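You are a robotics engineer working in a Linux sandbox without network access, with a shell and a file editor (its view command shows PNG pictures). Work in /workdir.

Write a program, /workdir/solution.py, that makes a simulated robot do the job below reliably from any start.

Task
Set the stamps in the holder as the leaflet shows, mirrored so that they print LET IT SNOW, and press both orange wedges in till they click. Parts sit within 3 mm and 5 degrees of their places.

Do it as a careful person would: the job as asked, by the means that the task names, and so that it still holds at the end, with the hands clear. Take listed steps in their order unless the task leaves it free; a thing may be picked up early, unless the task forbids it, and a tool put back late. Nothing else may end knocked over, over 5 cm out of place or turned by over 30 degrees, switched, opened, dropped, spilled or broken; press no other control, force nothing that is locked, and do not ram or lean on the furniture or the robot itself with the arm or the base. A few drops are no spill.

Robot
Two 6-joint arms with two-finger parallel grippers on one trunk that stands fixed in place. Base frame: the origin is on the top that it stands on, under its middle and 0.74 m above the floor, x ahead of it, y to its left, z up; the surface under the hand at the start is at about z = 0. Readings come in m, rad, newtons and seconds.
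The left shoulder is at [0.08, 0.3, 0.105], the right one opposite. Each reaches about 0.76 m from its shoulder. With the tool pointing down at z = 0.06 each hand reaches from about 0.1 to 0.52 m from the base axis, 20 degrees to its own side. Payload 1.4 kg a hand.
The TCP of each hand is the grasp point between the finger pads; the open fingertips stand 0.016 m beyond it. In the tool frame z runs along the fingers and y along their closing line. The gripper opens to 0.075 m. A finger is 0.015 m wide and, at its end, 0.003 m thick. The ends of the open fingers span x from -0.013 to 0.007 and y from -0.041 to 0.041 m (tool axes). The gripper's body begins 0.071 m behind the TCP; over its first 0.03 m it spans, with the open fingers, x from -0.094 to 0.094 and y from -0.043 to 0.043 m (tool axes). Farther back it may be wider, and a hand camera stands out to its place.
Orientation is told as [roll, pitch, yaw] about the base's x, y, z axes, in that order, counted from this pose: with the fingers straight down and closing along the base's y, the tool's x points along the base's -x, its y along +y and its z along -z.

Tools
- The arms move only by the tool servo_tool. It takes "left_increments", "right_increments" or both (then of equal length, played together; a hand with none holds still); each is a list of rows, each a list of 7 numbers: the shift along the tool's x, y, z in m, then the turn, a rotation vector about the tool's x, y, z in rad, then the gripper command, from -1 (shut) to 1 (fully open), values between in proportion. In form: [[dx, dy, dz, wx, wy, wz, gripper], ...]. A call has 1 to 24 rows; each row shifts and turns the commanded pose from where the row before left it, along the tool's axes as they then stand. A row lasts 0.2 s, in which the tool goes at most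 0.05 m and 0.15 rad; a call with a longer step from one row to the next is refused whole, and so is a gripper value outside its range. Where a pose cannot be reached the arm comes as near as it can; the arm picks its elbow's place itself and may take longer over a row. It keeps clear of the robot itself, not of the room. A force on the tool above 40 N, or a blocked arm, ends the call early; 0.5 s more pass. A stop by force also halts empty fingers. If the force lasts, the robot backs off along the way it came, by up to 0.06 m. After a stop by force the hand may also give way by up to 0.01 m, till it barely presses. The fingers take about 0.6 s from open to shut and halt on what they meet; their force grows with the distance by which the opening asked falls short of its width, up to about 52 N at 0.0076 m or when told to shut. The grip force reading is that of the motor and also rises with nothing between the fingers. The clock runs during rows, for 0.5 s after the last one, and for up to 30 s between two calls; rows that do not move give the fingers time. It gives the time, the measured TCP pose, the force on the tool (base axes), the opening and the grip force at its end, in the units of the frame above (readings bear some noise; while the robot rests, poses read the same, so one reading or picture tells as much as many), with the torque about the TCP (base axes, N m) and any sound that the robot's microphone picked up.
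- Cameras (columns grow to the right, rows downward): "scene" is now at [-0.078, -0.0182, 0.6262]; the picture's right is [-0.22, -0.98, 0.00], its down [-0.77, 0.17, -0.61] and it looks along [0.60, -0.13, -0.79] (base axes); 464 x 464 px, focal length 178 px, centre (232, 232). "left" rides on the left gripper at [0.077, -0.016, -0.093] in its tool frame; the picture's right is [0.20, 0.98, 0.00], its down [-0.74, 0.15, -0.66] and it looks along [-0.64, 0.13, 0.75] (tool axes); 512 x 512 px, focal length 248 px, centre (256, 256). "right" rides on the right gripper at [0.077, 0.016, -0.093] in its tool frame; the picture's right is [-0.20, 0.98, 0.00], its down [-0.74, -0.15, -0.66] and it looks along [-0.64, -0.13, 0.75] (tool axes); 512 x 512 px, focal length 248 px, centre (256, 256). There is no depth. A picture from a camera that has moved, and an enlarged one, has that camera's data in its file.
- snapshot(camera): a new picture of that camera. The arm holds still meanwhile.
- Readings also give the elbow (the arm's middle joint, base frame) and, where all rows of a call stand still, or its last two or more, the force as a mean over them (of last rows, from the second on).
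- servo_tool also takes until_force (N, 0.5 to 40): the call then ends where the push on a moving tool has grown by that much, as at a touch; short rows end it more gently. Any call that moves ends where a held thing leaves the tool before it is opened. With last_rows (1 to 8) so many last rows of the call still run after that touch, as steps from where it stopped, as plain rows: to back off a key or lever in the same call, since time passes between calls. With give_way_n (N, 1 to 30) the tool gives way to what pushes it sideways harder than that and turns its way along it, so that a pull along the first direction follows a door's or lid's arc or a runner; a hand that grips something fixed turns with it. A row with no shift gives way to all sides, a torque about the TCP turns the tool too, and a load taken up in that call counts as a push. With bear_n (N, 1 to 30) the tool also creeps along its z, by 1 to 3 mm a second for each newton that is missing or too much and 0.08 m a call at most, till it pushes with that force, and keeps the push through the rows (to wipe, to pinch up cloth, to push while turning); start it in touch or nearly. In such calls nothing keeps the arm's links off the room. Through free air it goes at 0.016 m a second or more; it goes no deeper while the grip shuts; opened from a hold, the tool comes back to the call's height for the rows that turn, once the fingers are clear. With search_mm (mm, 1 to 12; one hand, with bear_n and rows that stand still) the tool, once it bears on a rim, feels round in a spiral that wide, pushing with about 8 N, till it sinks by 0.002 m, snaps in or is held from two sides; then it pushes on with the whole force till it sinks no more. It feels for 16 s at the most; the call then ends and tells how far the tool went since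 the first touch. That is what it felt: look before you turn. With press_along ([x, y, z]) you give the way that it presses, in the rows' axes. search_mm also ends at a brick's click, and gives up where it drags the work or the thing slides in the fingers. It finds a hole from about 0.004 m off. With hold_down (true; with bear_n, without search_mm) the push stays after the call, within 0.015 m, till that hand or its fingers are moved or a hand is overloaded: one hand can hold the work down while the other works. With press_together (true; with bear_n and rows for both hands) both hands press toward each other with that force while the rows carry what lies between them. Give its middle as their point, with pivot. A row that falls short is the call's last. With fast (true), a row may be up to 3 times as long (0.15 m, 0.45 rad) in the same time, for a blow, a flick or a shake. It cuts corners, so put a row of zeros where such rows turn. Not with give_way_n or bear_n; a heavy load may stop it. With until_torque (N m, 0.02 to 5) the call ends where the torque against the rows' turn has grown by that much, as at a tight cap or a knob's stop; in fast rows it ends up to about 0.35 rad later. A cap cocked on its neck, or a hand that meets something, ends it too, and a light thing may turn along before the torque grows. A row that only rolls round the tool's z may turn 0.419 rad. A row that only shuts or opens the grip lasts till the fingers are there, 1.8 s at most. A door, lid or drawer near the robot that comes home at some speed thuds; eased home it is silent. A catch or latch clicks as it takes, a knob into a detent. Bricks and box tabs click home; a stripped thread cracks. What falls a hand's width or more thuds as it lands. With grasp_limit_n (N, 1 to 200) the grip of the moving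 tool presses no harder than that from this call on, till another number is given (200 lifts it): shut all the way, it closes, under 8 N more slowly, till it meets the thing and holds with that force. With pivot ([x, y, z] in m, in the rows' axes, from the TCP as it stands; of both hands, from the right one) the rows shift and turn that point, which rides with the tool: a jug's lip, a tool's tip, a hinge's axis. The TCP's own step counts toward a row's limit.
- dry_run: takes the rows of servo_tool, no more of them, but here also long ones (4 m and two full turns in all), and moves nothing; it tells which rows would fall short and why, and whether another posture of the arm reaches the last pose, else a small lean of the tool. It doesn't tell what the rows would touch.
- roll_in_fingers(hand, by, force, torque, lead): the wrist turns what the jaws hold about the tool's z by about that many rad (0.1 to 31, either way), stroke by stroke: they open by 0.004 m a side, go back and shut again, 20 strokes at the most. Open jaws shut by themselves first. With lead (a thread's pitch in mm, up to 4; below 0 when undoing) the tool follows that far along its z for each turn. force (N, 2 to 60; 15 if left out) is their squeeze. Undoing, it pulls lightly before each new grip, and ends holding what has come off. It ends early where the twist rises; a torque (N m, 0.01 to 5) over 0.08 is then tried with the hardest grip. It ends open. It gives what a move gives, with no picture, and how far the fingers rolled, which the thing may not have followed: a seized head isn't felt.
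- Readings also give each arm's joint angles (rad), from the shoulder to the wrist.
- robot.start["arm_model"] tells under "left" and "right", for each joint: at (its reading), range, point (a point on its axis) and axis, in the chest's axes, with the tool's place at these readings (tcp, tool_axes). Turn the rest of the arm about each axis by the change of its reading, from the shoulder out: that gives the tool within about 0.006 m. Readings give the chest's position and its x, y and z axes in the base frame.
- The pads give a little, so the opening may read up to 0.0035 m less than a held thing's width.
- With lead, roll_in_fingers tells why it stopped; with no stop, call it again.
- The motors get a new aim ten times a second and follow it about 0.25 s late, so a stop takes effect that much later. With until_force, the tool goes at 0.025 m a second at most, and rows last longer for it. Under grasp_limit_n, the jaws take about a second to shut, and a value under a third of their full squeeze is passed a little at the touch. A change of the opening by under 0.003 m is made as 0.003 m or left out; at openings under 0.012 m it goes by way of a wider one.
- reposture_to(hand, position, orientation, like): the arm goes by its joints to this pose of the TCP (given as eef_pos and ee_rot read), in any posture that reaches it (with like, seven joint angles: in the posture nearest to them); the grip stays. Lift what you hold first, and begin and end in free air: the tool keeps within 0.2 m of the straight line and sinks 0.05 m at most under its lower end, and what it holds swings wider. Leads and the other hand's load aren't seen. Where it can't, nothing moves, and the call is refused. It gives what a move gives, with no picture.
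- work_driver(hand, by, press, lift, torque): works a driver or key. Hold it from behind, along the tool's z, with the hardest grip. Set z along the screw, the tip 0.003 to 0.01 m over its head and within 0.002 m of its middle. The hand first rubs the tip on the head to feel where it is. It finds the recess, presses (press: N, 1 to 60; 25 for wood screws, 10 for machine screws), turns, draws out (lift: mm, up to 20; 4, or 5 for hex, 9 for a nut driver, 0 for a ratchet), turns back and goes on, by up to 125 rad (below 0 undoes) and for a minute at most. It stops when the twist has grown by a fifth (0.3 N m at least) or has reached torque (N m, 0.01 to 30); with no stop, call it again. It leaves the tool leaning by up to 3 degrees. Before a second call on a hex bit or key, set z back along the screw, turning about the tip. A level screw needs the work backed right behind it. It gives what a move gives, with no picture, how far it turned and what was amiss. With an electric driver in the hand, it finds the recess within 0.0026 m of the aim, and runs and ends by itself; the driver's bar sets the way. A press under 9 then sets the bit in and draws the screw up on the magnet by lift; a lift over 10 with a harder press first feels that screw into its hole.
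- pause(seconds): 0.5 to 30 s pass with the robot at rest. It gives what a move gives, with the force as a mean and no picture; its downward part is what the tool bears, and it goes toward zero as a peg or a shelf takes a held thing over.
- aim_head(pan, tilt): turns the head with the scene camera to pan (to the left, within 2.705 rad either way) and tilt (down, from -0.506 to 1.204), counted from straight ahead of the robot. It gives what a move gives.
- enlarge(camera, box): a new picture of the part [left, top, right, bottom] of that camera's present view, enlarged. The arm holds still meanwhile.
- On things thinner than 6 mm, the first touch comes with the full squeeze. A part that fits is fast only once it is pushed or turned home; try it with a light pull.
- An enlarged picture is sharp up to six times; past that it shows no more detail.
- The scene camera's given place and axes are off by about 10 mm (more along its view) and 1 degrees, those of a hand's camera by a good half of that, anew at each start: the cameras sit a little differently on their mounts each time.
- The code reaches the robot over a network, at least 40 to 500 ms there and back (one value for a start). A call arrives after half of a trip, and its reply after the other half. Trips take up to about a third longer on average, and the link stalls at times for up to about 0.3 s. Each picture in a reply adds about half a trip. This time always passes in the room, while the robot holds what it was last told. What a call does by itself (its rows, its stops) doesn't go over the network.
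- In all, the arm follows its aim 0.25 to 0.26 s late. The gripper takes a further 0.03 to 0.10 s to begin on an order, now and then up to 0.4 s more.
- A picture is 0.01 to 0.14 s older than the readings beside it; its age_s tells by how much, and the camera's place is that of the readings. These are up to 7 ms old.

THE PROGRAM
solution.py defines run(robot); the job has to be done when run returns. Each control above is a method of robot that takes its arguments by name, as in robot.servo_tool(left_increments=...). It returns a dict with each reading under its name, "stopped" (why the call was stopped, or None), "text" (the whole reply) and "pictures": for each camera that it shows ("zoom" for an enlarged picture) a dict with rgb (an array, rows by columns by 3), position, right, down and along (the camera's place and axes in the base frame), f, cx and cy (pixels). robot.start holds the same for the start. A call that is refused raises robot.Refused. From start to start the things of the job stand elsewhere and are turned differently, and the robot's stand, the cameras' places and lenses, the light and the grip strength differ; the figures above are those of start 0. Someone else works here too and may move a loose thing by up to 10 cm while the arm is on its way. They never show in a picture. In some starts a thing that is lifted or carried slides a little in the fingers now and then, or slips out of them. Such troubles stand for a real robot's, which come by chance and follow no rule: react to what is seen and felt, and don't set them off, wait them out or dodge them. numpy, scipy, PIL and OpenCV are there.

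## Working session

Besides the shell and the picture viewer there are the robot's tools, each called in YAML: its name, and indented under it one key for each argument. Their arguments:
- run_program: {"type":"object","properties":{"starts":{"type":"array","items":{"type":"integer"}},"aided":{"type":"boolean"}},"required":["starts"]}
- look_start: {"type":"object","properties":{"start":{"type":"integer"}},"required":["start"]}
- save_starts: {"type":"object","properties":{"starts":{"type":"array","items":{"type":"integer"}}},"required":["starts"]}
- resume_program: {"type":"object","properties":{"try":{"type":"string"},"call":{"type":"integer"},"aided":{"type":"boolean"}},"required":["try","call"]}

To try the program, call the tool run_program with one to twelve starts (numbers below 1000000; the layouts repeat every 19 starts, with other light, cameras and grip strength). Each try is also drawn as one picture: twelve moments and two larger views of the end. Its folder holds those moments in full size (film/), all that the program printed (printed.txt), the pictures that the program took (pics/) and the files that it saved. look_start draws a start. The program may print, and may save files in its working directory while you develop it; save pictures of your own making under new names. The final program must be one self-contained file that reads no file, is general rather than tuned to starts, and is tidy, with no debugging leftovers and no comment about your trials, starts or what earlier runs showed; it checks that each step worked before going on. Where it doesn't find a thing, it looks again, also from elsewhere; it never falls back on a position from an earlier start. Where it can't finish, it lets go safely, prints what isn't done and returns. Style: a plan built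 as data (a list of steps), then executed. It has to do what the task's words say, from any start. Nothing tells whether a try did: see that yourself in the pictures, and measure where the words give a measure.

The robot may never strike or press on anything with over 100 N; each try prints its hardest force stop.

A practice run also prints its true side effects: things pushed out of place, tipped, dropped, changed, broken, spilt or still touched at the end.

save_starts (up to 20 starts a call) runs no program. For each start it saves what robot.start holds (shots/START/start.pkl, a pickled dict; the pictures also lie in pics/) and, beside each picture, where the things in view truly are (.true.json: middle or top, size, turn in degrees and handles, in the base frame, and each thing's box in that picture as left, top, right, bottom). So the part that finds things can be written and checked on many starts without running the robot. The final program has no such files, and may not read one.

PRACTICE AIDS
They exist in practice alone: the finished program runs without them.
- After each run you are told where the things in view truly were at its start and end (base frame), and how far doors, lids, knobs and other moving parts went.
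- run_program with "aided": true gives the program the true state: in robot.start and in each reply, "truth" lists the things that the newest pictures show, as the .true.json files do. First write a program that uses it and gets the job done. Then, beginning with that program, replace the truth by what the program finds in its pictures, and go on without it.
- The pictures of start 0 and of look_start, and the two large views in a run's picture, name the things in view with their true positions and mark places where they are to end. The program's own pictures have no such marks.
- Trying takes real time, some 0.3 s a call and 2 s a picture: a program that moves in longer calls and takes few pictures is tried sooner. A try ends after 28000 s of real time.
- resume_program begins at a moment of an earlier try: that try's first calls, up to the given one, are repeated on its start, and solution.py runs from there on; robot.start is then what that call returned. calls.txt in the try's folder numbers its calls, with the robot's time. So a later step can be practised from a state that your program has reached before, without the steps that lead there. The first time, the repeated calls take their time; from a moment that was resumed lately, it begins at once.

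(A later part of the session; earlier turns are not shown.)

```bash
cd /workdir; for r in runs/019*; do echo $r; grep "MISHAP\|REFUSED\|cpu\|heard" $r/notes.txt | cut -c1-110 | sed 's/play.*F/F/' | uniq | head -24; done; tail -32 runs/019_start100/notes.txt | grep -v "seated [A-Z*]" | cut -c1-150;  awk '/set L in row 1/{f=1} f{print; n++} n>28{exit}' runs/019_start102/notes.txt | cut -c1-220
```

```text
runs/019_start100
[279]   F [3.6, 2.3, 15.2] w 0.006  ['heard: snap']
[495]   F [1.2, -0.5, 16.7] w 0.005  ['heard: snap']
[508] cpu 46.423
runs/019_start101
[136] MISHAP the part is not where it was
[312]   F [1.3, 0.8, 15.6] w 0.005  ['heard: snap']
[474] MISHAP the fingers met something
[538]   F [2.2, 0.5, 18.1] w 0.005  ['heard: snap']
[547] cpu 51.799
runs/019_start102
[95] MISHAP a pose was out of reach
[96] MISHAP a pose was out of reach
[97] MISHAP a pose was out of reach
[98] MISHAP a pose was out of reach
[99] MISHAP a pose was out of reach
[100] MISHAP a pose was out of reach
[101] MISHAP a pose was out of reach
[102] MISHAP a pose was out of reach
[103] MISHAP a pose was out of reach
[104] MISHAP a pose was out of reach
[105] MISHAP a pose was out of reach
[106] MISHAP a pose was out of reach
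[107] MISHAP a pose was out of reach
[108] MISHAP a pose was out of reach
[109] MISHAP a pose was out of reach
[110] MISHAP a pose was out of reach
[111] MISHAP a pose was out of reach
[112] MISHAP a pose was out of reach
[113] MISHAP a pose was out of reach
[114] MISHAP a pose was out of reach
[118] cpu 29.995
runs/019_start105
[181] MISHAP a pose was out of reach
[253] MISHAP the part needs another grip
[332]   F [2.3, -3.0, 11.7] w 0.005  ['heard: snap']
[351] MISHAP the holder is not where it was
[360] MISHAP the holder is not where it was
[581]   F [0.6, -1.0, 11.4] w 0.005  ['heard: snap']
[588] cpu 52.523
[495]   off [ 2.16  0.31 -6.08 -0.47  0.12 -0.05]
[495]   depth 5.000 [1.2, -0.5, 16.7] 1
[496]   play right 3 t 696.100 [280.2  -51.99  58.08] F [-2.3, -2.8, 2.0] w 0.005  
[496]   off [ 1.74  0.5  -2.09 -0.37  0.24 -0.16]
[497]   play right 1 t 696.900 [280.2  -51.99  58.08] F [-1.1, -1.5, 3.8] w 0.005  
[498]   play right 4 t 698.200 [282.85 -50.84  84.19] F [0.4, -0.2, -1.2] w 0.005  
[498]   off [-0.89  1.84  1.8  -0.08  0.24 -0.16]
[498] ===== check both rows
[499]   play right 6 t 700.100 [ 277.17 -111.8   136.01] F [1.4, 0.6, 0.8] w 0.034  
[500]   seated wedge 1.000 0.000
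[500]   seated wedge 1.000 0.205
[501]   play right 20 t 705.200 [ 306.67 -155.99  135.95] F [-0.9, -0.1, -1.3] w 0.034  
[502]   seated wedge 0.407 0.000
[503]   play right 13 t 708.600 [ 243.72 -181.05  106.32] F [0.8, 0.5, 0.5] w 0.034  
[504]   seated wedge 1.000 0.259
[505]   play right 24 t 710.700 [ 194.6  -206.39  241.51] F [0.8, -0.5, -2.1] w 0.034  ["right hand out of reach, approached as far as the arm can: ro
[506]   play right 24 t 711.500 [ 186.78 -205.93  262.28] F [0.4, 0.6, 1.6] w 0.034  ['right hand out of reach, approached as far as the arm can: row 
[507]   play right 24 t 713.800 [ 104.2  -251.89  226.85] F [-0.6, 0.5, -2.2] w 0.034  ['right hand out of reach, approached as far as the arm can: ro
[508]   play right 24 t 714.600 [ 104.26 -253.06  227.16] F [0.1, 1.1, -2.2] w 0.034  ['right hand out of reach, approached as far as the arm can: row
[508] cpu 46.423
[94] ===== set L in row 1
[94] PICK L right 0.127 [367.26  60.15  43.01] tilt 10.000
[95]   play left 24 t 178.800 [-46.76 -79.29 344.95] F [-0.2, -0.9, 1.8] w 0.034  ["left hand out of reach, approached as far as the arm can: row 1 (row 1: the arm would meet the robot's body; short by 0.041 m and 0.087 
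[95] MISHAP a pose was out of reach
[95] PICK L right 0.750 [366.72  60.36  42.83] tilt -25.000
[96]   play left 24 t 180.200 [-46.76 -79.29 344.95] F [-0.1, -1.6, 1.3] w 0.034  ["left hand out of reach, approached as far as the arm can: row 1 (row 1: the arm would meet the robot's body; short by 0.041 m and 0.087 
[96] MISHAP a pose was out of reach
[96] PICK L left 1.177 [372.65  60.2   43.63] tilt -0.000
[97]   play left 24 t 181.600 [-46.77 -79.19 344.95] F [0.0, 0.2, 1.8] w 0.034  ["left hand out of reach, approached as far as the arm can: row 1 (row 1: the arm would meet the robot's body; short by 0.038 m and 0.087 ra
[97] MISHAP a pose was out of reach
[97] PICK L left 1.177 [371.2   56.47  43.63] tilt -0.000
[98]   play left 24 t 183.000 [-46.77 -79.19 344.95] F [-0.6, -1.2, 1.1] w 0.034  ["left hand out of reach, approached as far as the arm can: row 1 (row 1: the arm would meet the robot's body; short by 0.039 m and 0.087 
[98] MISHAP a pose was out of reach
[98] PICK L left 1.186 [372.36  58.16  43.73] tilt -5.000
[99]   play left 24 t 184.400 [-46.77 -79.19 344.95] F [-0.5, -1.4, 1.1] w 0.034  ["left hand out of reach, approached as far as the arm can: row 1 (row 1: the arm would meet the robot's body; short by 0.041 m and 0.087 
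[99] MISHAP a pose was out of reach
[99] PICK L right 1.258 [370.98  55.91  43.55] tilt -15.000
[100]   play left 24 t 185.800 [-46.77 -79.19 344.95] F [-0.8, -1.1, 1.3] w 0.034  ["left hand out of reach, approached as far as the arm can: row 1 (row 1: the arm would meet the robot's body; short by 0.035 m and 0.087
[100] MISHAP a pose was out of reach
[100] PICK L left 1.320 [374.77  65.66  41.89] tilt 20.000
[101]   play left 24 t 187.300 [-46.77 -79.19 344.95] F [0.2, -1.0, -0.4] w 0.034  ["left hand out of reach, approached as far as the arm can: row 1 (row 1: the arm would meet the robot's body; short by 0.041 m and 0.087
[101] MISHAP a pose was out of reach
[101] PICK L left 1.392 [373.95  63.54  42.83] tilt -25.000
[102]   play left 24 t 188.700 [-46.77 -79.19 344.95] F [0.6, -0.5, 1.3] w 0.034  ["left hand out of reach, approached as far as the arm can: row 1 (row 1: the arm would meet the robot's body; short by 0.042 m and 0.087 
[102] MISHAP a pose was out of reach
[102] PICK L left 1.477 [365.38  60.88  42.28] tilt -30.000
[103]   play left 24 t 190.100 [-46.77 -79.09 344.95] F [-0.2, -0.4, 0.8] w 0.034  ["left hand out of reach, approached as far as the arm can: row 1 (row 1: the arm would meet the robot's body; short by 0.037 m and 0.087
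[103] MISHAP a pose was out of reach
[103] PICK L right 1.479 [362.15  62.13  40.28] tilt 30.000
```

```bash
cd /workdir; ls; wc -l src/*.py; cat mk.py; cat src/a_core.py
```

```text
an1.pkl
an1.py
an2.py
an3.py
an4.py
an5.py
an6.py
an7.py
base.py
dev.py
devhead.py
ef.py
kin.py
mk.py
mont.py
old_fingertips.txt
pics
runs
shots
solution.py
solution_dev_bak.py
src
start0
t1.py
t10.py
t11.py
t12.py
t13.py
t2.py
t3.py
t4.py
t5.py
t6.py
t7.py
t8.py
t9.py
x_cap.py
x_probe.py
x_row.py
x_short.py
  300 src/a_core.py
  392 src/b_vision.py
  262 src/c_plan.py
  386 src/d_work.py
  310 src/e_task.py
 1650 total
import sys,glob,re
src=''.join(open(f).read() for f in sorted(glob.glob('/workdir/src/[a-e]_*.py')))
if len(sys.argv)>1 and sys.argv[1]=='final':
    src=''.join(l for l in src.splitlines(True) if not l.strip().startswith(('dbg(','keep(')))
else:
    for extra in sys.argv[1:]: src+='\n\n'+open(extra).read()
    src+='\n\n'+open('/workdir/devhead.py').read()
open('/workdir/solution.py','w').write(src)
"""Set the stamps for LET IT SNOW in their holder and lock both rows with the wedges.

The arms are first calibrated by looking at the holder.  Every part is then found and read,
turned or handed over by way of a free spot where one grip cannot do it, and set under the
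hand camera.  Poses are 4 x 4 matrices in metres.  The holder's frame lies in the middle of
its top, with x toward the red arrow and y to the left; a part that is set has the same axes.
"""
import contextlib
import re

import cv2
import numpy as np
from scipy.ndimage import gaussian_filter1d
from scipy.spatial import ConvexHull, cKDTree
from scipy.spatial.transform import Rotation

MM, DEG = 1e-3, np.pi / 180
X, Y, Z = range(3)

# The leaflet's rows, back one first, each from the right end; * is a snowflake.
ROWS = ("LET*IT", "*SNOW*")
WEDGE = "wedge"

BOARD_HALF, BOARD_TOP = (170 * MM, 340 * MM), 8 * MM
HOLDER_HALF, HOLDER_TOP = (48.4 * MM, 95.6 * MM), 27 * MM
SLOT_X, SLOT_HALF, SLOT_DEPTH = (22.8 * MM, -22.8 * MM), (12.4 * MM, 81.35 * MM), 10 * MM
STAMP_SIDE, RELIEF = 24 * MM, 2.5 * MM
LEAFLET_SLOPE, LEAFLET_TOP, SHIRT_TOP = 2.0, 0.27, 0.11


class Trouble(Exception):
    """A step could not be done."""


# ---------------------------------------------------------------------------- geometry

def turn(axis, angle):
    angle = np.asarray(angle, float)
    i, j = (axis + 1) % 3, (axis + 2) % 3
    pose = np.zeros(angle.shape + (4, 4)) + np.eye(4)
    pose[..., i, i] = pose[..., j, j] = np.cos(angle)
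    pose[..., j, i], pose[..., i, j] = np.sin(angle), -np.sin(angle)
    return pose


def shift(x, y=None, z=None):
    by = np.asarray(x, float) if y is None else vectors(x, y, z)
    pose = np.zeros(by.shape[:-1] + (4, 4)) + np.eye(4)
    pose[..., :3, 3] = by
    return pose


def vectors(*parts):
    return np.stack(np.broadcast_arrays(*parts), -1).astype(float)


def twist(step):
    """The pose for a shift and a rotation vector."""
    step = np.asarray(step, float)
    pose = shift(step[..., :3])
    rotation = Rotation.from_rotvec(step[..., 3:].reshape(-1, 3)).as_matrix()
    pose[..., :3, :3] = rotation.reshape(step.shape[:-1] + (3, 3))
    return pose


def step_between(a, b):
    """The shift and rotation vector, in a's axes, that lead from pose a to pose b."""
    pose = np.linalg.inv(a) @ b
    rotation = Rotation.from_matrix(pose[..., :3, :3].reshape(-1, 3, 3)).as_rotvec()
    return np.concatenate([pose[..., :3, 3], rotation.reshape(pose.shape[:-2] + (3,))], -1)


def apart(a, b):
    """Distance and angle between poses."""
    step = step_between(a, b)
    return norm(step[..., :3]), norm(step[..., 3:])


def carry(pose, points):
    return points @ np.swapaxes(pose[..., :3, :3], -1, -2) + pose[..., None, :3, 3]


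def at(pose):
    return pose[..., :3, 3]


def moved_to(pose, point):
    return shift(point - at(pose)) @ pose


def norm(v):
    return np.linalg.norm(v, axis=-1)


def unit(v):
    return v / np.maximum(norm(v), 1e-12)[..., None]


def grid(*axes):
    return vectors(*np.meshgrid(*axes, indexing="ij")).reshape(-1, len(axes))


def rectangle(half_x, half_y, z=0.0):
    return vectors(np.array([1, 1, -1, -1]) * half_x, np.array([-1, 1, 1, -1]) * half_y, z)


def cloud(point, radius):
    """Six points that stand round a point."""
    return point + radius * np.vstack([np.eye(3), -np.eye(3)])


def polyline(corners, spacing):
    """Evenly spaced points along a line through the corners."""
    corners = np.asarray(corners, float)
    run = np.r_[0, np.cumsum(norm(np.diff(corners, axis=0)))]
    where = np.linspace(0, run[-1], int(run[-1] / spacing) + 2)
    return vectors(*(np.interp(where, run, column) for column in corners.T))


def disc(radius):
    return cv2.getStructuringElement(cv2.MORPH_ELLIPSE, (2 * int(radius) + 1,) * 2)


DOWN = turn(Y, np.pi)
FACES = np.array([np.eye(4), turn(X, np.pi / 2), turn(X, -np.pi / 2),
                  turn(Y, np.pi / 2), turn(Y, -np.pi / 2), turn(X, np.pi)]).round()
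CUBE_TURNS = (FACES[:, None] @ turn(Z, np.arange(4) * np.pi / 2)).round().reshape(24, 4, 4)
HALF_TURNS = CUBE_TURNS[[0, 2]]


def nearest(poses, other):
    """Of some poses, the one that is turned most like another."""
    return poses[np.argmax((poses[:, :3, :3] * other[:3, :3]).sum((1, 2)))]


def level(pose):
    """The pose with the axis that is most nearly upright set upright."""
    up = pose[:3, np.argmax(abs(pose[Z, :3]))]
    axis = np.cross(up * np.sign(up[Z]), [0, 0, 1])
    lean = unit(axis) * np.arcsin(min(norm(axis), 1))
    return moved_to(twist(np.r_[0, 0, 0, lean]) @ pose, at(pose))


# ---------------------------------------------------------------------------- the arms

def reported_camera(picture):
    pose = shift(picture["position"])
    axes = np.array([picture[axis] for axis in ("right", "down", "along")]).T
    pose[:3, :3] = Rotation.from_matrix(axes).as_matrix()
    return pose


def reported_tool(readings, side):
    roll, pitch, yaw = readings[side + "_ee_rot"]
    return shift(readings[side + "_eef_pos"]) @ turn(Z, yaw) @ turn(Y, pitch) @ turn(X, roll) @ DOWN


class Arm:
    """Kinematics of one arm, with the errors that set its true pose apart from its readings."""

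    SHOULDER, LINKS, BEND = (0.02, 0.105), np.array([0.264, 0.2522, 0.074]), 0.2402
    TIP = shift(0.0436, 0, 0.1664)
    # Errors: six joint offsets, four joints' sag per N m of load, the camera's seat on its mount.
    USUAL = np.r_[[0] * 6, np.array([0, 0, 0.58, 0.58]) * DEG, [0] * 6]
    SPREAD = np.r_[[1.6 * DEG] * 6, np.array([0.08, 0.12, 0.12, 0.12]) * DEG, [6 * MM] * 3, [0.5 * DEG] * 3]

    def __init__(self, side, start):
        model = start["arm_model"][side]
        self.side = side
        self.base = np.array(model["point"][0][:2])
        self.outward = np.sign(self.base[Y])
        self.limits = np.delete(model["range"], 2, 0).T
        self.mount = np.linalg.inv(reported_tool(start, side)) @ reported_camera(start["pictures"][side])
        self.errors = self.USUAL.copy()
        self.home = np.array([self.outward * 125 * DEG, 0.0, 1.35, 1.4, np.pi / 2, 0])

    def chain(self, joints):
        """The radii of shoulder, elbow, forearm's end and wrist, and the wrist's two frames."""
        swing, lift, bend, pitch, roll, spin = np.moveaxis(joints, -1, 0)
        lean = vectors(0, lift, lift + bend - self.BEND, lift + bend + pitch)
        radii = self.SHOULDER[0] + np.cumsum(np.r_[0, self.LINKS] * np.sin(lean), -1)
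        height = self.SHOULDER[1] + np.cos(lean[..., 1:]) @ self.LINKS
        wrist = (shift(*self.base, 0) @ turn(Z, swing) @ shift(radii[..., 3], 0, height)
                 @ turn(Y, lean[..., 3] - np.pi))
        return radii, wrist, wrist @ turn(X, np.pi / 2 - roll) @ DOWN @ turn(Z, spin) @ self.TIP

    def forward(self, joints):
        return self.chain(joints)[2]

    def inverse(self, tool):
        """Joint angles for tool poses; not a number where the arm is too short."""
        flange = tool @ np.linalg.inv(DOWN @ self.TIP)
        x, y = np.moveaxis(at(flange)[..., :2] - self.base, -1, 0)
        swing = np.arctan2(y, x)
        hand = turn(Z, -swing) @ flange
        lean = np.pi + np.arctan2(hand[..., 0, 2], hand[..., 2, 2])
        upper, fore, last = self.LINKS
        out = np.hypot(x, y) - self.SHOULDER[0] - last * np.sin(lean)
        up = at(flange)[..., Z] - self.SHOULDER[1] - last * np.cos(lean)
        with np.errstate(invalid="ignore"):
            bend = np.arccos((out ** 2 + up ** 2 - upper ** 2 - fore ** 2) / (2 * upper * fore))
        lift = np.arctan2(out, up) - np.arctan2(fore * np.sin(bend), upper + fore * np.cos(bend))
        bend = bend + self.BEND
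        return vectors(swing, lift, bend, lean - lift - bend, np.arccos(np.clip(-hand[..., 1, 2], -1, 1)),
                       -np.arctan2(hand[..., 1, 0], hand[..., 1, 1]))

    def misreading(self, joints, errors):
        """How far the joints truly stand from their readings."""
        radii, wrist, tool = self.chain(joints)
        hand = at(tool) - 0.11 * tool[..., :3, Z]
        along = vectors(np.cos(joints[..., 0]), np.sin(joints[..., 0]))
        weights = [(12, radii[..., :2].mean(-1)), (10, radii[..., 1:3].mean(-1)), (4, radii[..., 3]),
                   (9, ((hand[..., :2] - self.base) * along).sum(-1))]
        loads = [sum(weight * (radius - radii[..., i]) for weight, radius in weights[i:]) for i in range(3)]
        loads.append((np.cross(hand - at(wrist), [0, 0, 9]) * wrist[..., :3, X]).sum(-1))
        sag = errors[..., 6:10] * vectors(*loads)
        return errors[..., :6] + vectors(0, *np.moveaxis(sag, -1, 0), 0)

    def tool(self, joints, errors=None):
        return self.forward(joints + self.misreading(joints, self.errors if errors is None else errors))

    def eye(self, errors=None):
        """The camera's pose in the tool's frame."""
        return self.mount @ twist((self.errors if errors is None else errors)[..., 10:])

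    def joints_for(self, tool):
        """The readings at which the tool truly has this pose."""
        true = self.inverse(tool)
        return true - self.misreading(true - self.errors[:6], self.errors)

    def slack(self, joints):
        """How far the joints stay inside their ranges; negative where they do not."""
        room = np.minimum(joints - self.limits[0], self.limits[1] - joints).min(-1)
        return np.nan_to_num(np.minimum(room, joints[..., 2] - self.BEND - 0.3), nan=-1.0)

    def shape(self, opening):
        """Points on the hand in the tool's frame: those of the fingertips, and all the others."""
        tips, bulk = [], []
        for z, back, thick in FINGER:
            xs = np.linspace(back, 7.5, int((7.5 - back) / (5 if z > -10 else 12)) + 2)
            ys = np.outer([-1, 1], opening / MM / 2 + np.array([0, thick])).ravel()
            (tips if z > -10 else bulk).append(grid(xs, ys, [z]) * MM)
        bulk.append(grid(np.linspace(-97, 10, 8), np.linspace(-50, 50, 7), [-58]) * MM)
        bulk.append(grid([-97, -45, 10], [-50, 0, 50], [-80, -105]) * MM)
        bulk.append(grid([-85, -44, 0], [-40, 0, 40], [-140, -190]) * MM)
        bulk.append(carry(self.mount, grid([-20, 0, 20], [-20, 0, 20], [-28, 2]) * MM))
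        return np.vstack(tips), np.vstack(bulk)


# A finger's sections in mm: z, the x of its back edge, its thickness.
FINGER = ((16, -11, 3), (12, -13, 4), (8, -15, 5), (4, -17, 6.5), (-4, -23, 9), (-12, -29, 12),
          (-20, -36, 16), (-29, -46, 25), (-38, -56, 28), (-45, -70, 28), (-52, -96, 28))


class Calibration:
    """A Kalman filter over both arms' errors and the holder's place on the board."""

    def __init__(self, arms, holder):
        self.arms = arms
        place = [holder[X, 3], holder[Y, 3], np.arctan2(holder[Y, X], holder[X, X])]
        self.state = np.r_[Arm.USUAL, Arm.USUAL, place]
        self.cover = np.diag(np.r_[Arm.SPREAD, Arm.SPREAD, 15 * MM, 15 * MM, 1.2 * DEG] ** 2)

    def holder(self, state=None):
        x, y, yaw = np.moveaxis((self.state if state is None else state)[..., -3:], -1, 0)
        return shift(x, y, HOLDER_TOP) @ turn(Z, yaw)

    def errors(self, arm, state):
        first = self.arms.index(arm) * len(Arm.USUAL)
        return state[..., first:first + len(Arm.USUAL)]

    def update(self, misfit):
        """Take in a sighting, given as its misfit in standard deviations; refuse an unlikely one."""
        state = self.state
        for _ in range(3):
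            values = misfit(state + np.vstack([0 * state, 1e-6 * np.eye(len(state))]))
            slope = (values[1:] - values[0]).T / 1e-6
            surprise = values[0] + slope @ (self.state - state)
            trust = np.linalg.inv(slope @ self.cover @ slope.T + np.eye(len(surprise)))
            gain = self.cover @ slope.T @ trust
            state = self.state - gain @ surprise
        dbg("update", surprise @ trust @ surprise, surprise)
        if surprise @ trust @ surprise > 50:
            return False
        self.state, self.cover = state, self.cover - gain @ slope @ self.cover
        for arm in self.arms:
            arm.errors = self.errors(arm, state)
        return True

    def saw_holder(self, arm, joints, holder_in_camera):
        def misfit(state):
            errors = self.errors(arm, state)
            seen = arm.tool(joints, errors) @ arm.eye(errors) @ holder_in_camera
            return step_between(self.holder(state), seen) / np.repeat([0.9 * MM, 0.25 * DEG], 3)
        return self.update(misfit)

    def loosen_holder(self, distance, angle):
        self.cover[-3:, -3:] += np.diag([distance, distance, angle]) ** 2
```

```bash
cd /workdir; cat src/c_plan.py
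```

```text
# ---------------------------------------------------------------------------- what stands where

class Terrain:
    """A map of how high things stand on the table."""

    CELL, CORNER, SHAPE = 2 * MM, np.array([-0.45, -1.0]), (680, 1000)
    FRAME = shift(*(CORNER + CELL * (np.array(SHAPE) - 1) / 2), 0)

    def __init__(self, heights=0.0):
        self.heights = np.zeros(self.SHAPE, np.float32) + np.float32(heights)

    def add(self, points, height=None):
        """Stand a block on the outline of these points."""
        cells = (points[:, :2] - self.CORNER) / self.CELL
        outline = cv2.convexHull(np.int32(cells[:, ::-1] * 16))
        inside = cv2.fillConvexPoly(np.zeros(self.SHAPE, np.uint8), outline, 1, shift=4) > 0
        self.heights[inside] = np.maximum(self.heights[inside], points[:, Z].max() if height is None else height)

    def widened(self, by, floor=0.0):
        return Terrain(np.maximum(cv2.dilate(self.heights, disc(round(by / self.CELL))), floor))

    def under(self, points):
        cells = np.clip(np.rint((points[..., :2] - self.CORNER) / self.CELL), 0, np.array(self.SHAPE) - 1).astype(int)
        return self.heights[cells[..., 0], cells[..., 1]]

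    def clearance(self, poses, points):
        points = carry(poses, points)
        return (points[..., Z] - self.under(points)).min(-1)


class Table:
    """All that is known of the things on the table."""

    def __init__(self, arms):
        self.arms = arms
        self.ground, self.fixed = Terrain(), Terrain(SHIRT_TOP)
        self.board = self.holder = None
        self.parts, self.leads, self.dead_ends, self.bans = [], [], [], []

    def lay_out(self, view):
        """Map the board, the leaflet that leans behind it, the shirt and the robot's feet."""
        def patch(mask, height):
            plan = np.uint8(view.flatten(mask, shift(0, 0, height) @ Terrain.FRAME, Terrain.SHAPE, Terrain.CELL) > 0.5)
            plan = cv2.morphologyEx(cv2.morphologyEx(plan, cv2.MORPH_OPEN, disc(3)), cv2.MORPH_CLOSE, disc(8))
            outlines = cv2.findContours(plan, cv2.RETR_EXTERNAL, cv2.CHAIN_APPROX_SIMPLE)[0]
            return [outline[:, 0, ::-1] * Terrain.CELL + Terrain.CORNER for outline in outlines
                    if cv2.contourArea(outline) * Terrain.CELL ** 2 > 0.003]

        greens = [outline for outline in patch(view.green, BOARD_TOP)
                  if norm(outline - at(self.holder)[:2]).min() < 0.3]
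        if not greens:
            raise Trouble("the board is not in sight")
        self.board = cv2.boxPoints(cv2.minAreaRect(np.float32(np.vstack(greens))))
        self.ground = Terrain()
        self.ground.add(self.board, BOARD_TOP)
        xs = Terrain.CORNER[X] + Terrain.CELL * np.arange(Terrain.SHAPE[0])
        leaflet = np.minimum((xs - self.board[:, X].max() - 8 * MM) * LEAFLET_SLOPE, LEAFLET_TOP)
        self.fixed = Terrain(np.maximum(self.ground.heights, leaflet[:, None]))
        shirt = patch(view.teal, 0)
        for height in np.arange(0.01, SHIRT_TOP + MM, 0.02):
            covered = view.flatten(view.teal, shift(0, 0, height - 0.01) @ Terrain.FRAME, Terrain.SHAPE, Terrain.CELL)
            for outline in shirt:
                heap = Terrain()
                heap.add(outline, height + 0.01)
                self.fixed.heights = np.maximum(self.fixed.heights, heap.heights * (cv2.blur(covered, (9, 9)) > 0.3))
        self.fixed.add(0.052 * ROUND, 0.03)
        self.fixed.add(0.03 * ROUND, 0.7)
        for arm in self.arms:
            self.fixed.add(arm.base + rectangle(0.036, 0.1)[:, :2], 0.012)
            self.fixed.add(arm.base + 0.042 * ROUND, 0.15)

    def terrain(self, arm=None, without=None):
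        """The obstacles for an arm while the other one is at home."""
        terrain = Terrain(self.fixed.heights)
        if self.holder is not None:
            terrain.add(carry(self.holder, rectangle(*HOLDER_HALF)))
        for part in self.parts:
            if part is not without:
                terrain.add(carry(part.pose, part.solid.envelope))
        for lead in self.leads:
            terrain.add(lead + STAMP_SOLID.corners * 1.4)
        for other in self.arms:
            if arm is not None and other is not arm:
                terrain.add(other.base + 0.08 * ROUND, 0.6)
        return terrain

    def support(self, point):
        """The height of the table, board or holder under a point."""
        on_holder = (abs(carry(np.linalg.inv(self.holder), point[None])[0, :2]) < HOLDER_HALF).all()
        return HOLDER_TOP if on_holder else float(self.ground.under(point))

    def region(self):
        """The least and the greatest x and y at which a part may lie."""
        low, high = self.board.min(0), self.board.max(0)
        return np.array([-0.06, low[Y] - 0.2]), high + [6 * MM, 0.2]

    def loose(self):
        return [part for part in self.parts if part.seat is None]

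    def free_spots(self, part):
        """Places on the board where a part can be put down and gripped again."""
        terrain = self.terrain(without=part).widened(34 * MM)
        low, high = self.board.min(0) + 30 * MM, self.board.max(0) - 30 * MM
        spots = grid(np.arange(low[X], high[X], 0.035), np.arange(low[Y], high[Y], 0.035), [BOARD_TOP])
        return spots[abs(terrain.under(spots) - BOARD_TOP) < MM]


# ---------------------------------------------------------------------------- grips and routes

OPENING, HOVER, SKYLINE = 34 * MM, 40 * MM, 0.04
GRIP = DOWN @ shift(-2 * MM, 0, -17.5 * MM)
CLOSING_AXES = np.array([turn(Z, a * DEG) for a in (90, -90, 0, 180)] + [turn(X, a * DEG) for a in (90, -90)])
GRASPS = (CLOSING_AXES[:, None] @ turn(Y, np.arange(72) * 5 * DEG) @ GRIP).reshape(-1, 4, 4)
ON_THE_FACE = np.repeat([0, 0, 0, 0, 1, 1], 72)
YAWS, TILTS = np.arange(12) * 30 * DEG, np.arange(-60, 51, 5) * DEG
APPROACHES = (turn(Z, YAWS)[:, None] @ turn(Y, TILTS) @ GRIP).reshape(-1, 4, 4)
RESTS = spun(FACES, len(YAWS))


def nearest_grasp(tools):
    """The index in GRASPS for tool poses in the part's frame."""
    return (tools[..., :3, :3].reshape(*tools.shape[:-2], 9) @ GRASPS[:, :3, :3].reshape(-1, 9).T).argmax(-1)


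# For each way of resting on a free spot: the approaches that meet two faces squarely, and their grasps.
REST_APPROACHES = np.array([[(yaw + side) % len(YAWS) * len(TILTS) + tilt
                             for side in range(0, len(YAWS), 3) for tilt in range(len(TILTS))]
                            for yaw in range(len(YAWS)) for _ in FACES])
REST_GRASPS = nearest_grasp(np.linalg.inv(RESTS)[:, None] @ APPROACHES[REST_APPROACHES])


def hovering(tool, height=HOVER):
    """The tool drawn back upward, square to its closing line."""
    closing = tool[..., :3, Y]
    return shift(height * unit([0, 0, 1] - closing * closing[..., Z:])) @ tool


class Reach:
    """Tells how well an arm can take up poses among the things on the table."""

    def __init__(self, table, arm, without=None, opening=OPENING):
        self.arm = arm
        self.bans = [tool for banned, tool in table.bans if banned is arm]
        self.tips, self.bulk = arm.shape(opening)
        self.terrain = table.terrain(arm, without)
        self.snug, self.roomy = self.terrain.widened(4 * MM), self.terrain.widened(6 * MM)

    def cost(self, tools, hover=HOVER):
        """From 0 for an easy pose up to infinity for one that cannot be had."""
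        shape, tools = tools.shape[:-2], tools.reshape(-1, 4, 4)
        slack = np.minimum(*(self.arm.slack(self.arm.joints_for(t)) for t in (tools, hovering(tools, hover))))
        possible = (slack > 0.03) & (tools[:, Z, Z] < -0.6) & (abs(tools[:, Z, Y]) < 0.55)
        costs, tools = np.full(len(tools), np.inf), tools[possible]
        tips, bulk = self.terrain.clearance(tools, self.tips), self.roomy.clearance(tools, self.bulk)
        costs[possible] = (np.where((tips > 0) & (bulk > 3 * MM), 0, np.inf) + 0.6 * (1 - tools[:, Z, Z] ** 2)
                           + 1.2 * (self.snug.clearance(tools, self.tips) < 0) + np.clip(1 - bulk / (14 * MM), 0, 1)
                           + 6 * np.maximum(0.15 - slack[possible], 0))
        for ban in self.bans if len(tools) else ():
            distance, angle = apart(ban, tools)
            costs[possible] += 2.0 * ((distance < 20 * MM) & (angle < 20 * DEG))
        return costs.reshape(shape)


class Route:
    """The cheapest chain of grips that gets a part to its seat, by way of free spots where needed."""

    def __init__(self, table, part, seat):
        self.part, self.seat, self.misses = part, table.holder @ seat, 0
        self.reach = {arm: Reach(table, arm, part) for arm in table.arms}
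        self.spots = table.free_spots(part)
        self.awkward = ON_THE_FACE * (0.3 if part.name == WEDGE else 2.0)
        lowest = part.solid.rest_height(FACES).min()
        tools = shift(self.spots + [0, 0, lowest])[:, None] @ APPROACHES
        detour = 0.5 * (norm(self.spots - at(part.pose)) + norm(self.spots - at(self.seat)))
        picks, self.puts, self.put_tilts, self.holding = {}, {}, {}, {}
        for arm, reach in self.reach.items():
            picks[arm] = reach.cost(tools)
            askew = abs(TILTS[:, None] - TILTS) / (10 * DEG)
            options = picks[arm].reshape(-1, len(YAWS), 1, len(TILTS)) + np.where(askew < 1.6, 0.5 * askew ** 2, np.inf)
            self.puts[arm] = options.min(-1).reshape(picks[arm].shape) + detour[:, None]
            self.put_tilts[arm] = options.argmin(-1).reshape(picks[arm].shape)
            self.holding[arm] = self.setting_costs(arm, GRASPS).min(0)
        upside_down = np.where(RESTS[:, Z, Z] < -0.5, 2, 0)
        for _ in range(4):
            self.resting = 1 + upside_down + np.minimum.reduce(
                [(picks[arm][:, REST_APPROACHES] + (self.holding[arm] + self.awkward)[REST_GRASPS]).min(-1)
                 for arm in picks])
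            for arm in picks:
                np.minimum.at(self.holding[arm], REST_GRASPS, self.putting_costs(arm).min(0, initial=np.inf))

    def setting_costs(self, arm, grasps):
        """The cost of setting the part straight into its seat with each grasp, either way round."""
        grasps = ways_round(self.part.name)[:, None] @ grasps
        tips = carry(grasps, self.reach[arm].tips)
        toward_neighbour = np.where(tips[..., Z] < STAMP_SOLID.top + 2 * MM, -tips[..., Y], 0).max(-1)
        fitting = ((abs(grasps[..., X, Y]) > 0.95) & (grasps[..., Z, Z] < -np.cos(28 * DEG))
                   & (toward_neighbour < self.part.solid.corners[:, Y].max()))
        costs, grasps = np.full(fitting.shape, np.inf), grasps[fitting]
        tools = shift(0, 0, 1.5 * MM) @ self.seat @ grasps
        costs[fitting] = self.reach[arm].cost(tools, 30 * MM) + 3 * (1 - grasps[:, Z, Z] ** 2)
        return costs

    def putting_costs(self, arm):
        return self.puts[arm][:, REST_APPROACHES] + self.resting[:, :, None]

    def forgo(self, spot):
        for puts in self.puts.values():
            puts[norm(self.spots - spot) < 60 * MM] += 10

    def first_grip(self):
        """The cost, arm and tool pose of the best grip on the part as it lies."""
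        tools = self.part.pose @ GRASPS
        options = []
        for arm, reach in self.reach.items():
            costs = reach.cost(tools) + self.holding[arm] + self.awkward
            options.append((costs.min(), arm, tools[costs.argmin()]))
        return min(options, key=lambda option: option[0])

    def goal(self, arm, grasp):
        """The part's pose in its seat if it is best set there with this grasp, else None."""
        costs = self.setting_costs(arm, grasp[None])[:, 0]
        if self.misses < 2 and costs.min() < self.stopover(arm, grasp)[0] + 1:
            return self.seat @ ways_round(self.part.name)[costs.argmin()]
        return None

    def stopover(self, arm, grasp):
        """The cost of the best free spot for the part in this grasp, the spot and the tool's turn there."""
        costs = np.where(REST_GRASPS == nearest_grasp(grasp), self.putting_costs(arm), np.inf)
        if not np.isfinite(costs).any():
            return np.inf, None, None
        spot, rest, link = np.unravel_index(costs.argmin(), costs.shape)
        approach = REST_APPROACHES[rest, link]
        approach += self.put_tilts[arm][spot, approach] - approach % len(TILTS)
        return costs.min(), self.spots[spot], APPROACHES[approach]


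def lookouts(table, arm, point, distances, margin, rolls=(0,)):
    """Joint readings from which the hand camera sees a point well, and the camera's poses there."""
    yaw, tilt, roll, distance = grid(np.arange(24) * 15 * DEG, np.arange(-40, 21, 10) * DEG, rolls, distances).T
    aim = carry(arm.eye(), distance[:, None] * unit(np.array([0, -0.33, 1])))
    tools = shift(point) @ turn(Z, yaw) @ turn(Y, tilt) @ turn(X, roll) @ DOWN @ shift(-aim)
    joints = arm.joints_for(tools)
    possible = arm.slack(joints) > 0.08
    joints, tools = joints[possible], tools[possible]
    skyline = table.terrain(arm).widened(margin, SKYLINE)
    clear = skyline.clearance(tools, np.vstack(arm.shape(OPENING))) > margin
    sights = point + np.linspace(0.15, 1, 25)[:, None, None] * (at(tools @ arm.eye()) - point)
    clear &= (sights[..., Z] > table.fixed.widened(14 * MM).under(sights)).all(0)
    return joints[clear], tools[clear] @ arm.eye()


def path_over(terrain, arm, points, start, end, margin):
    """Joint waypoints from start to end, with the shoulder raised so that the points clear the terrain."""
    line = np.linspace(start, end, int(abs(end - start).max() / 0.06) + 3)
    raised = np.outer(np.arange(30) * -0.03, [0, 1, 0, 0, 0, 0])
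    clearance = terrain.clearance(arm.tool(line[:, None] + raised), points)
    need = (clearance >= np.minimum(margin, clearance.max(1, keepdims=True))).argmax(1)
    need = np.maximum.reduce([need, np.r_[need[1:], 0], np.r_[0, need[:-1]]])
    need = np.minimum(np.maximum.accumulate(need), np.maximum.accumulate(need[::-1])[::-1])
    return np.vstack([line + raised[need], end])
```

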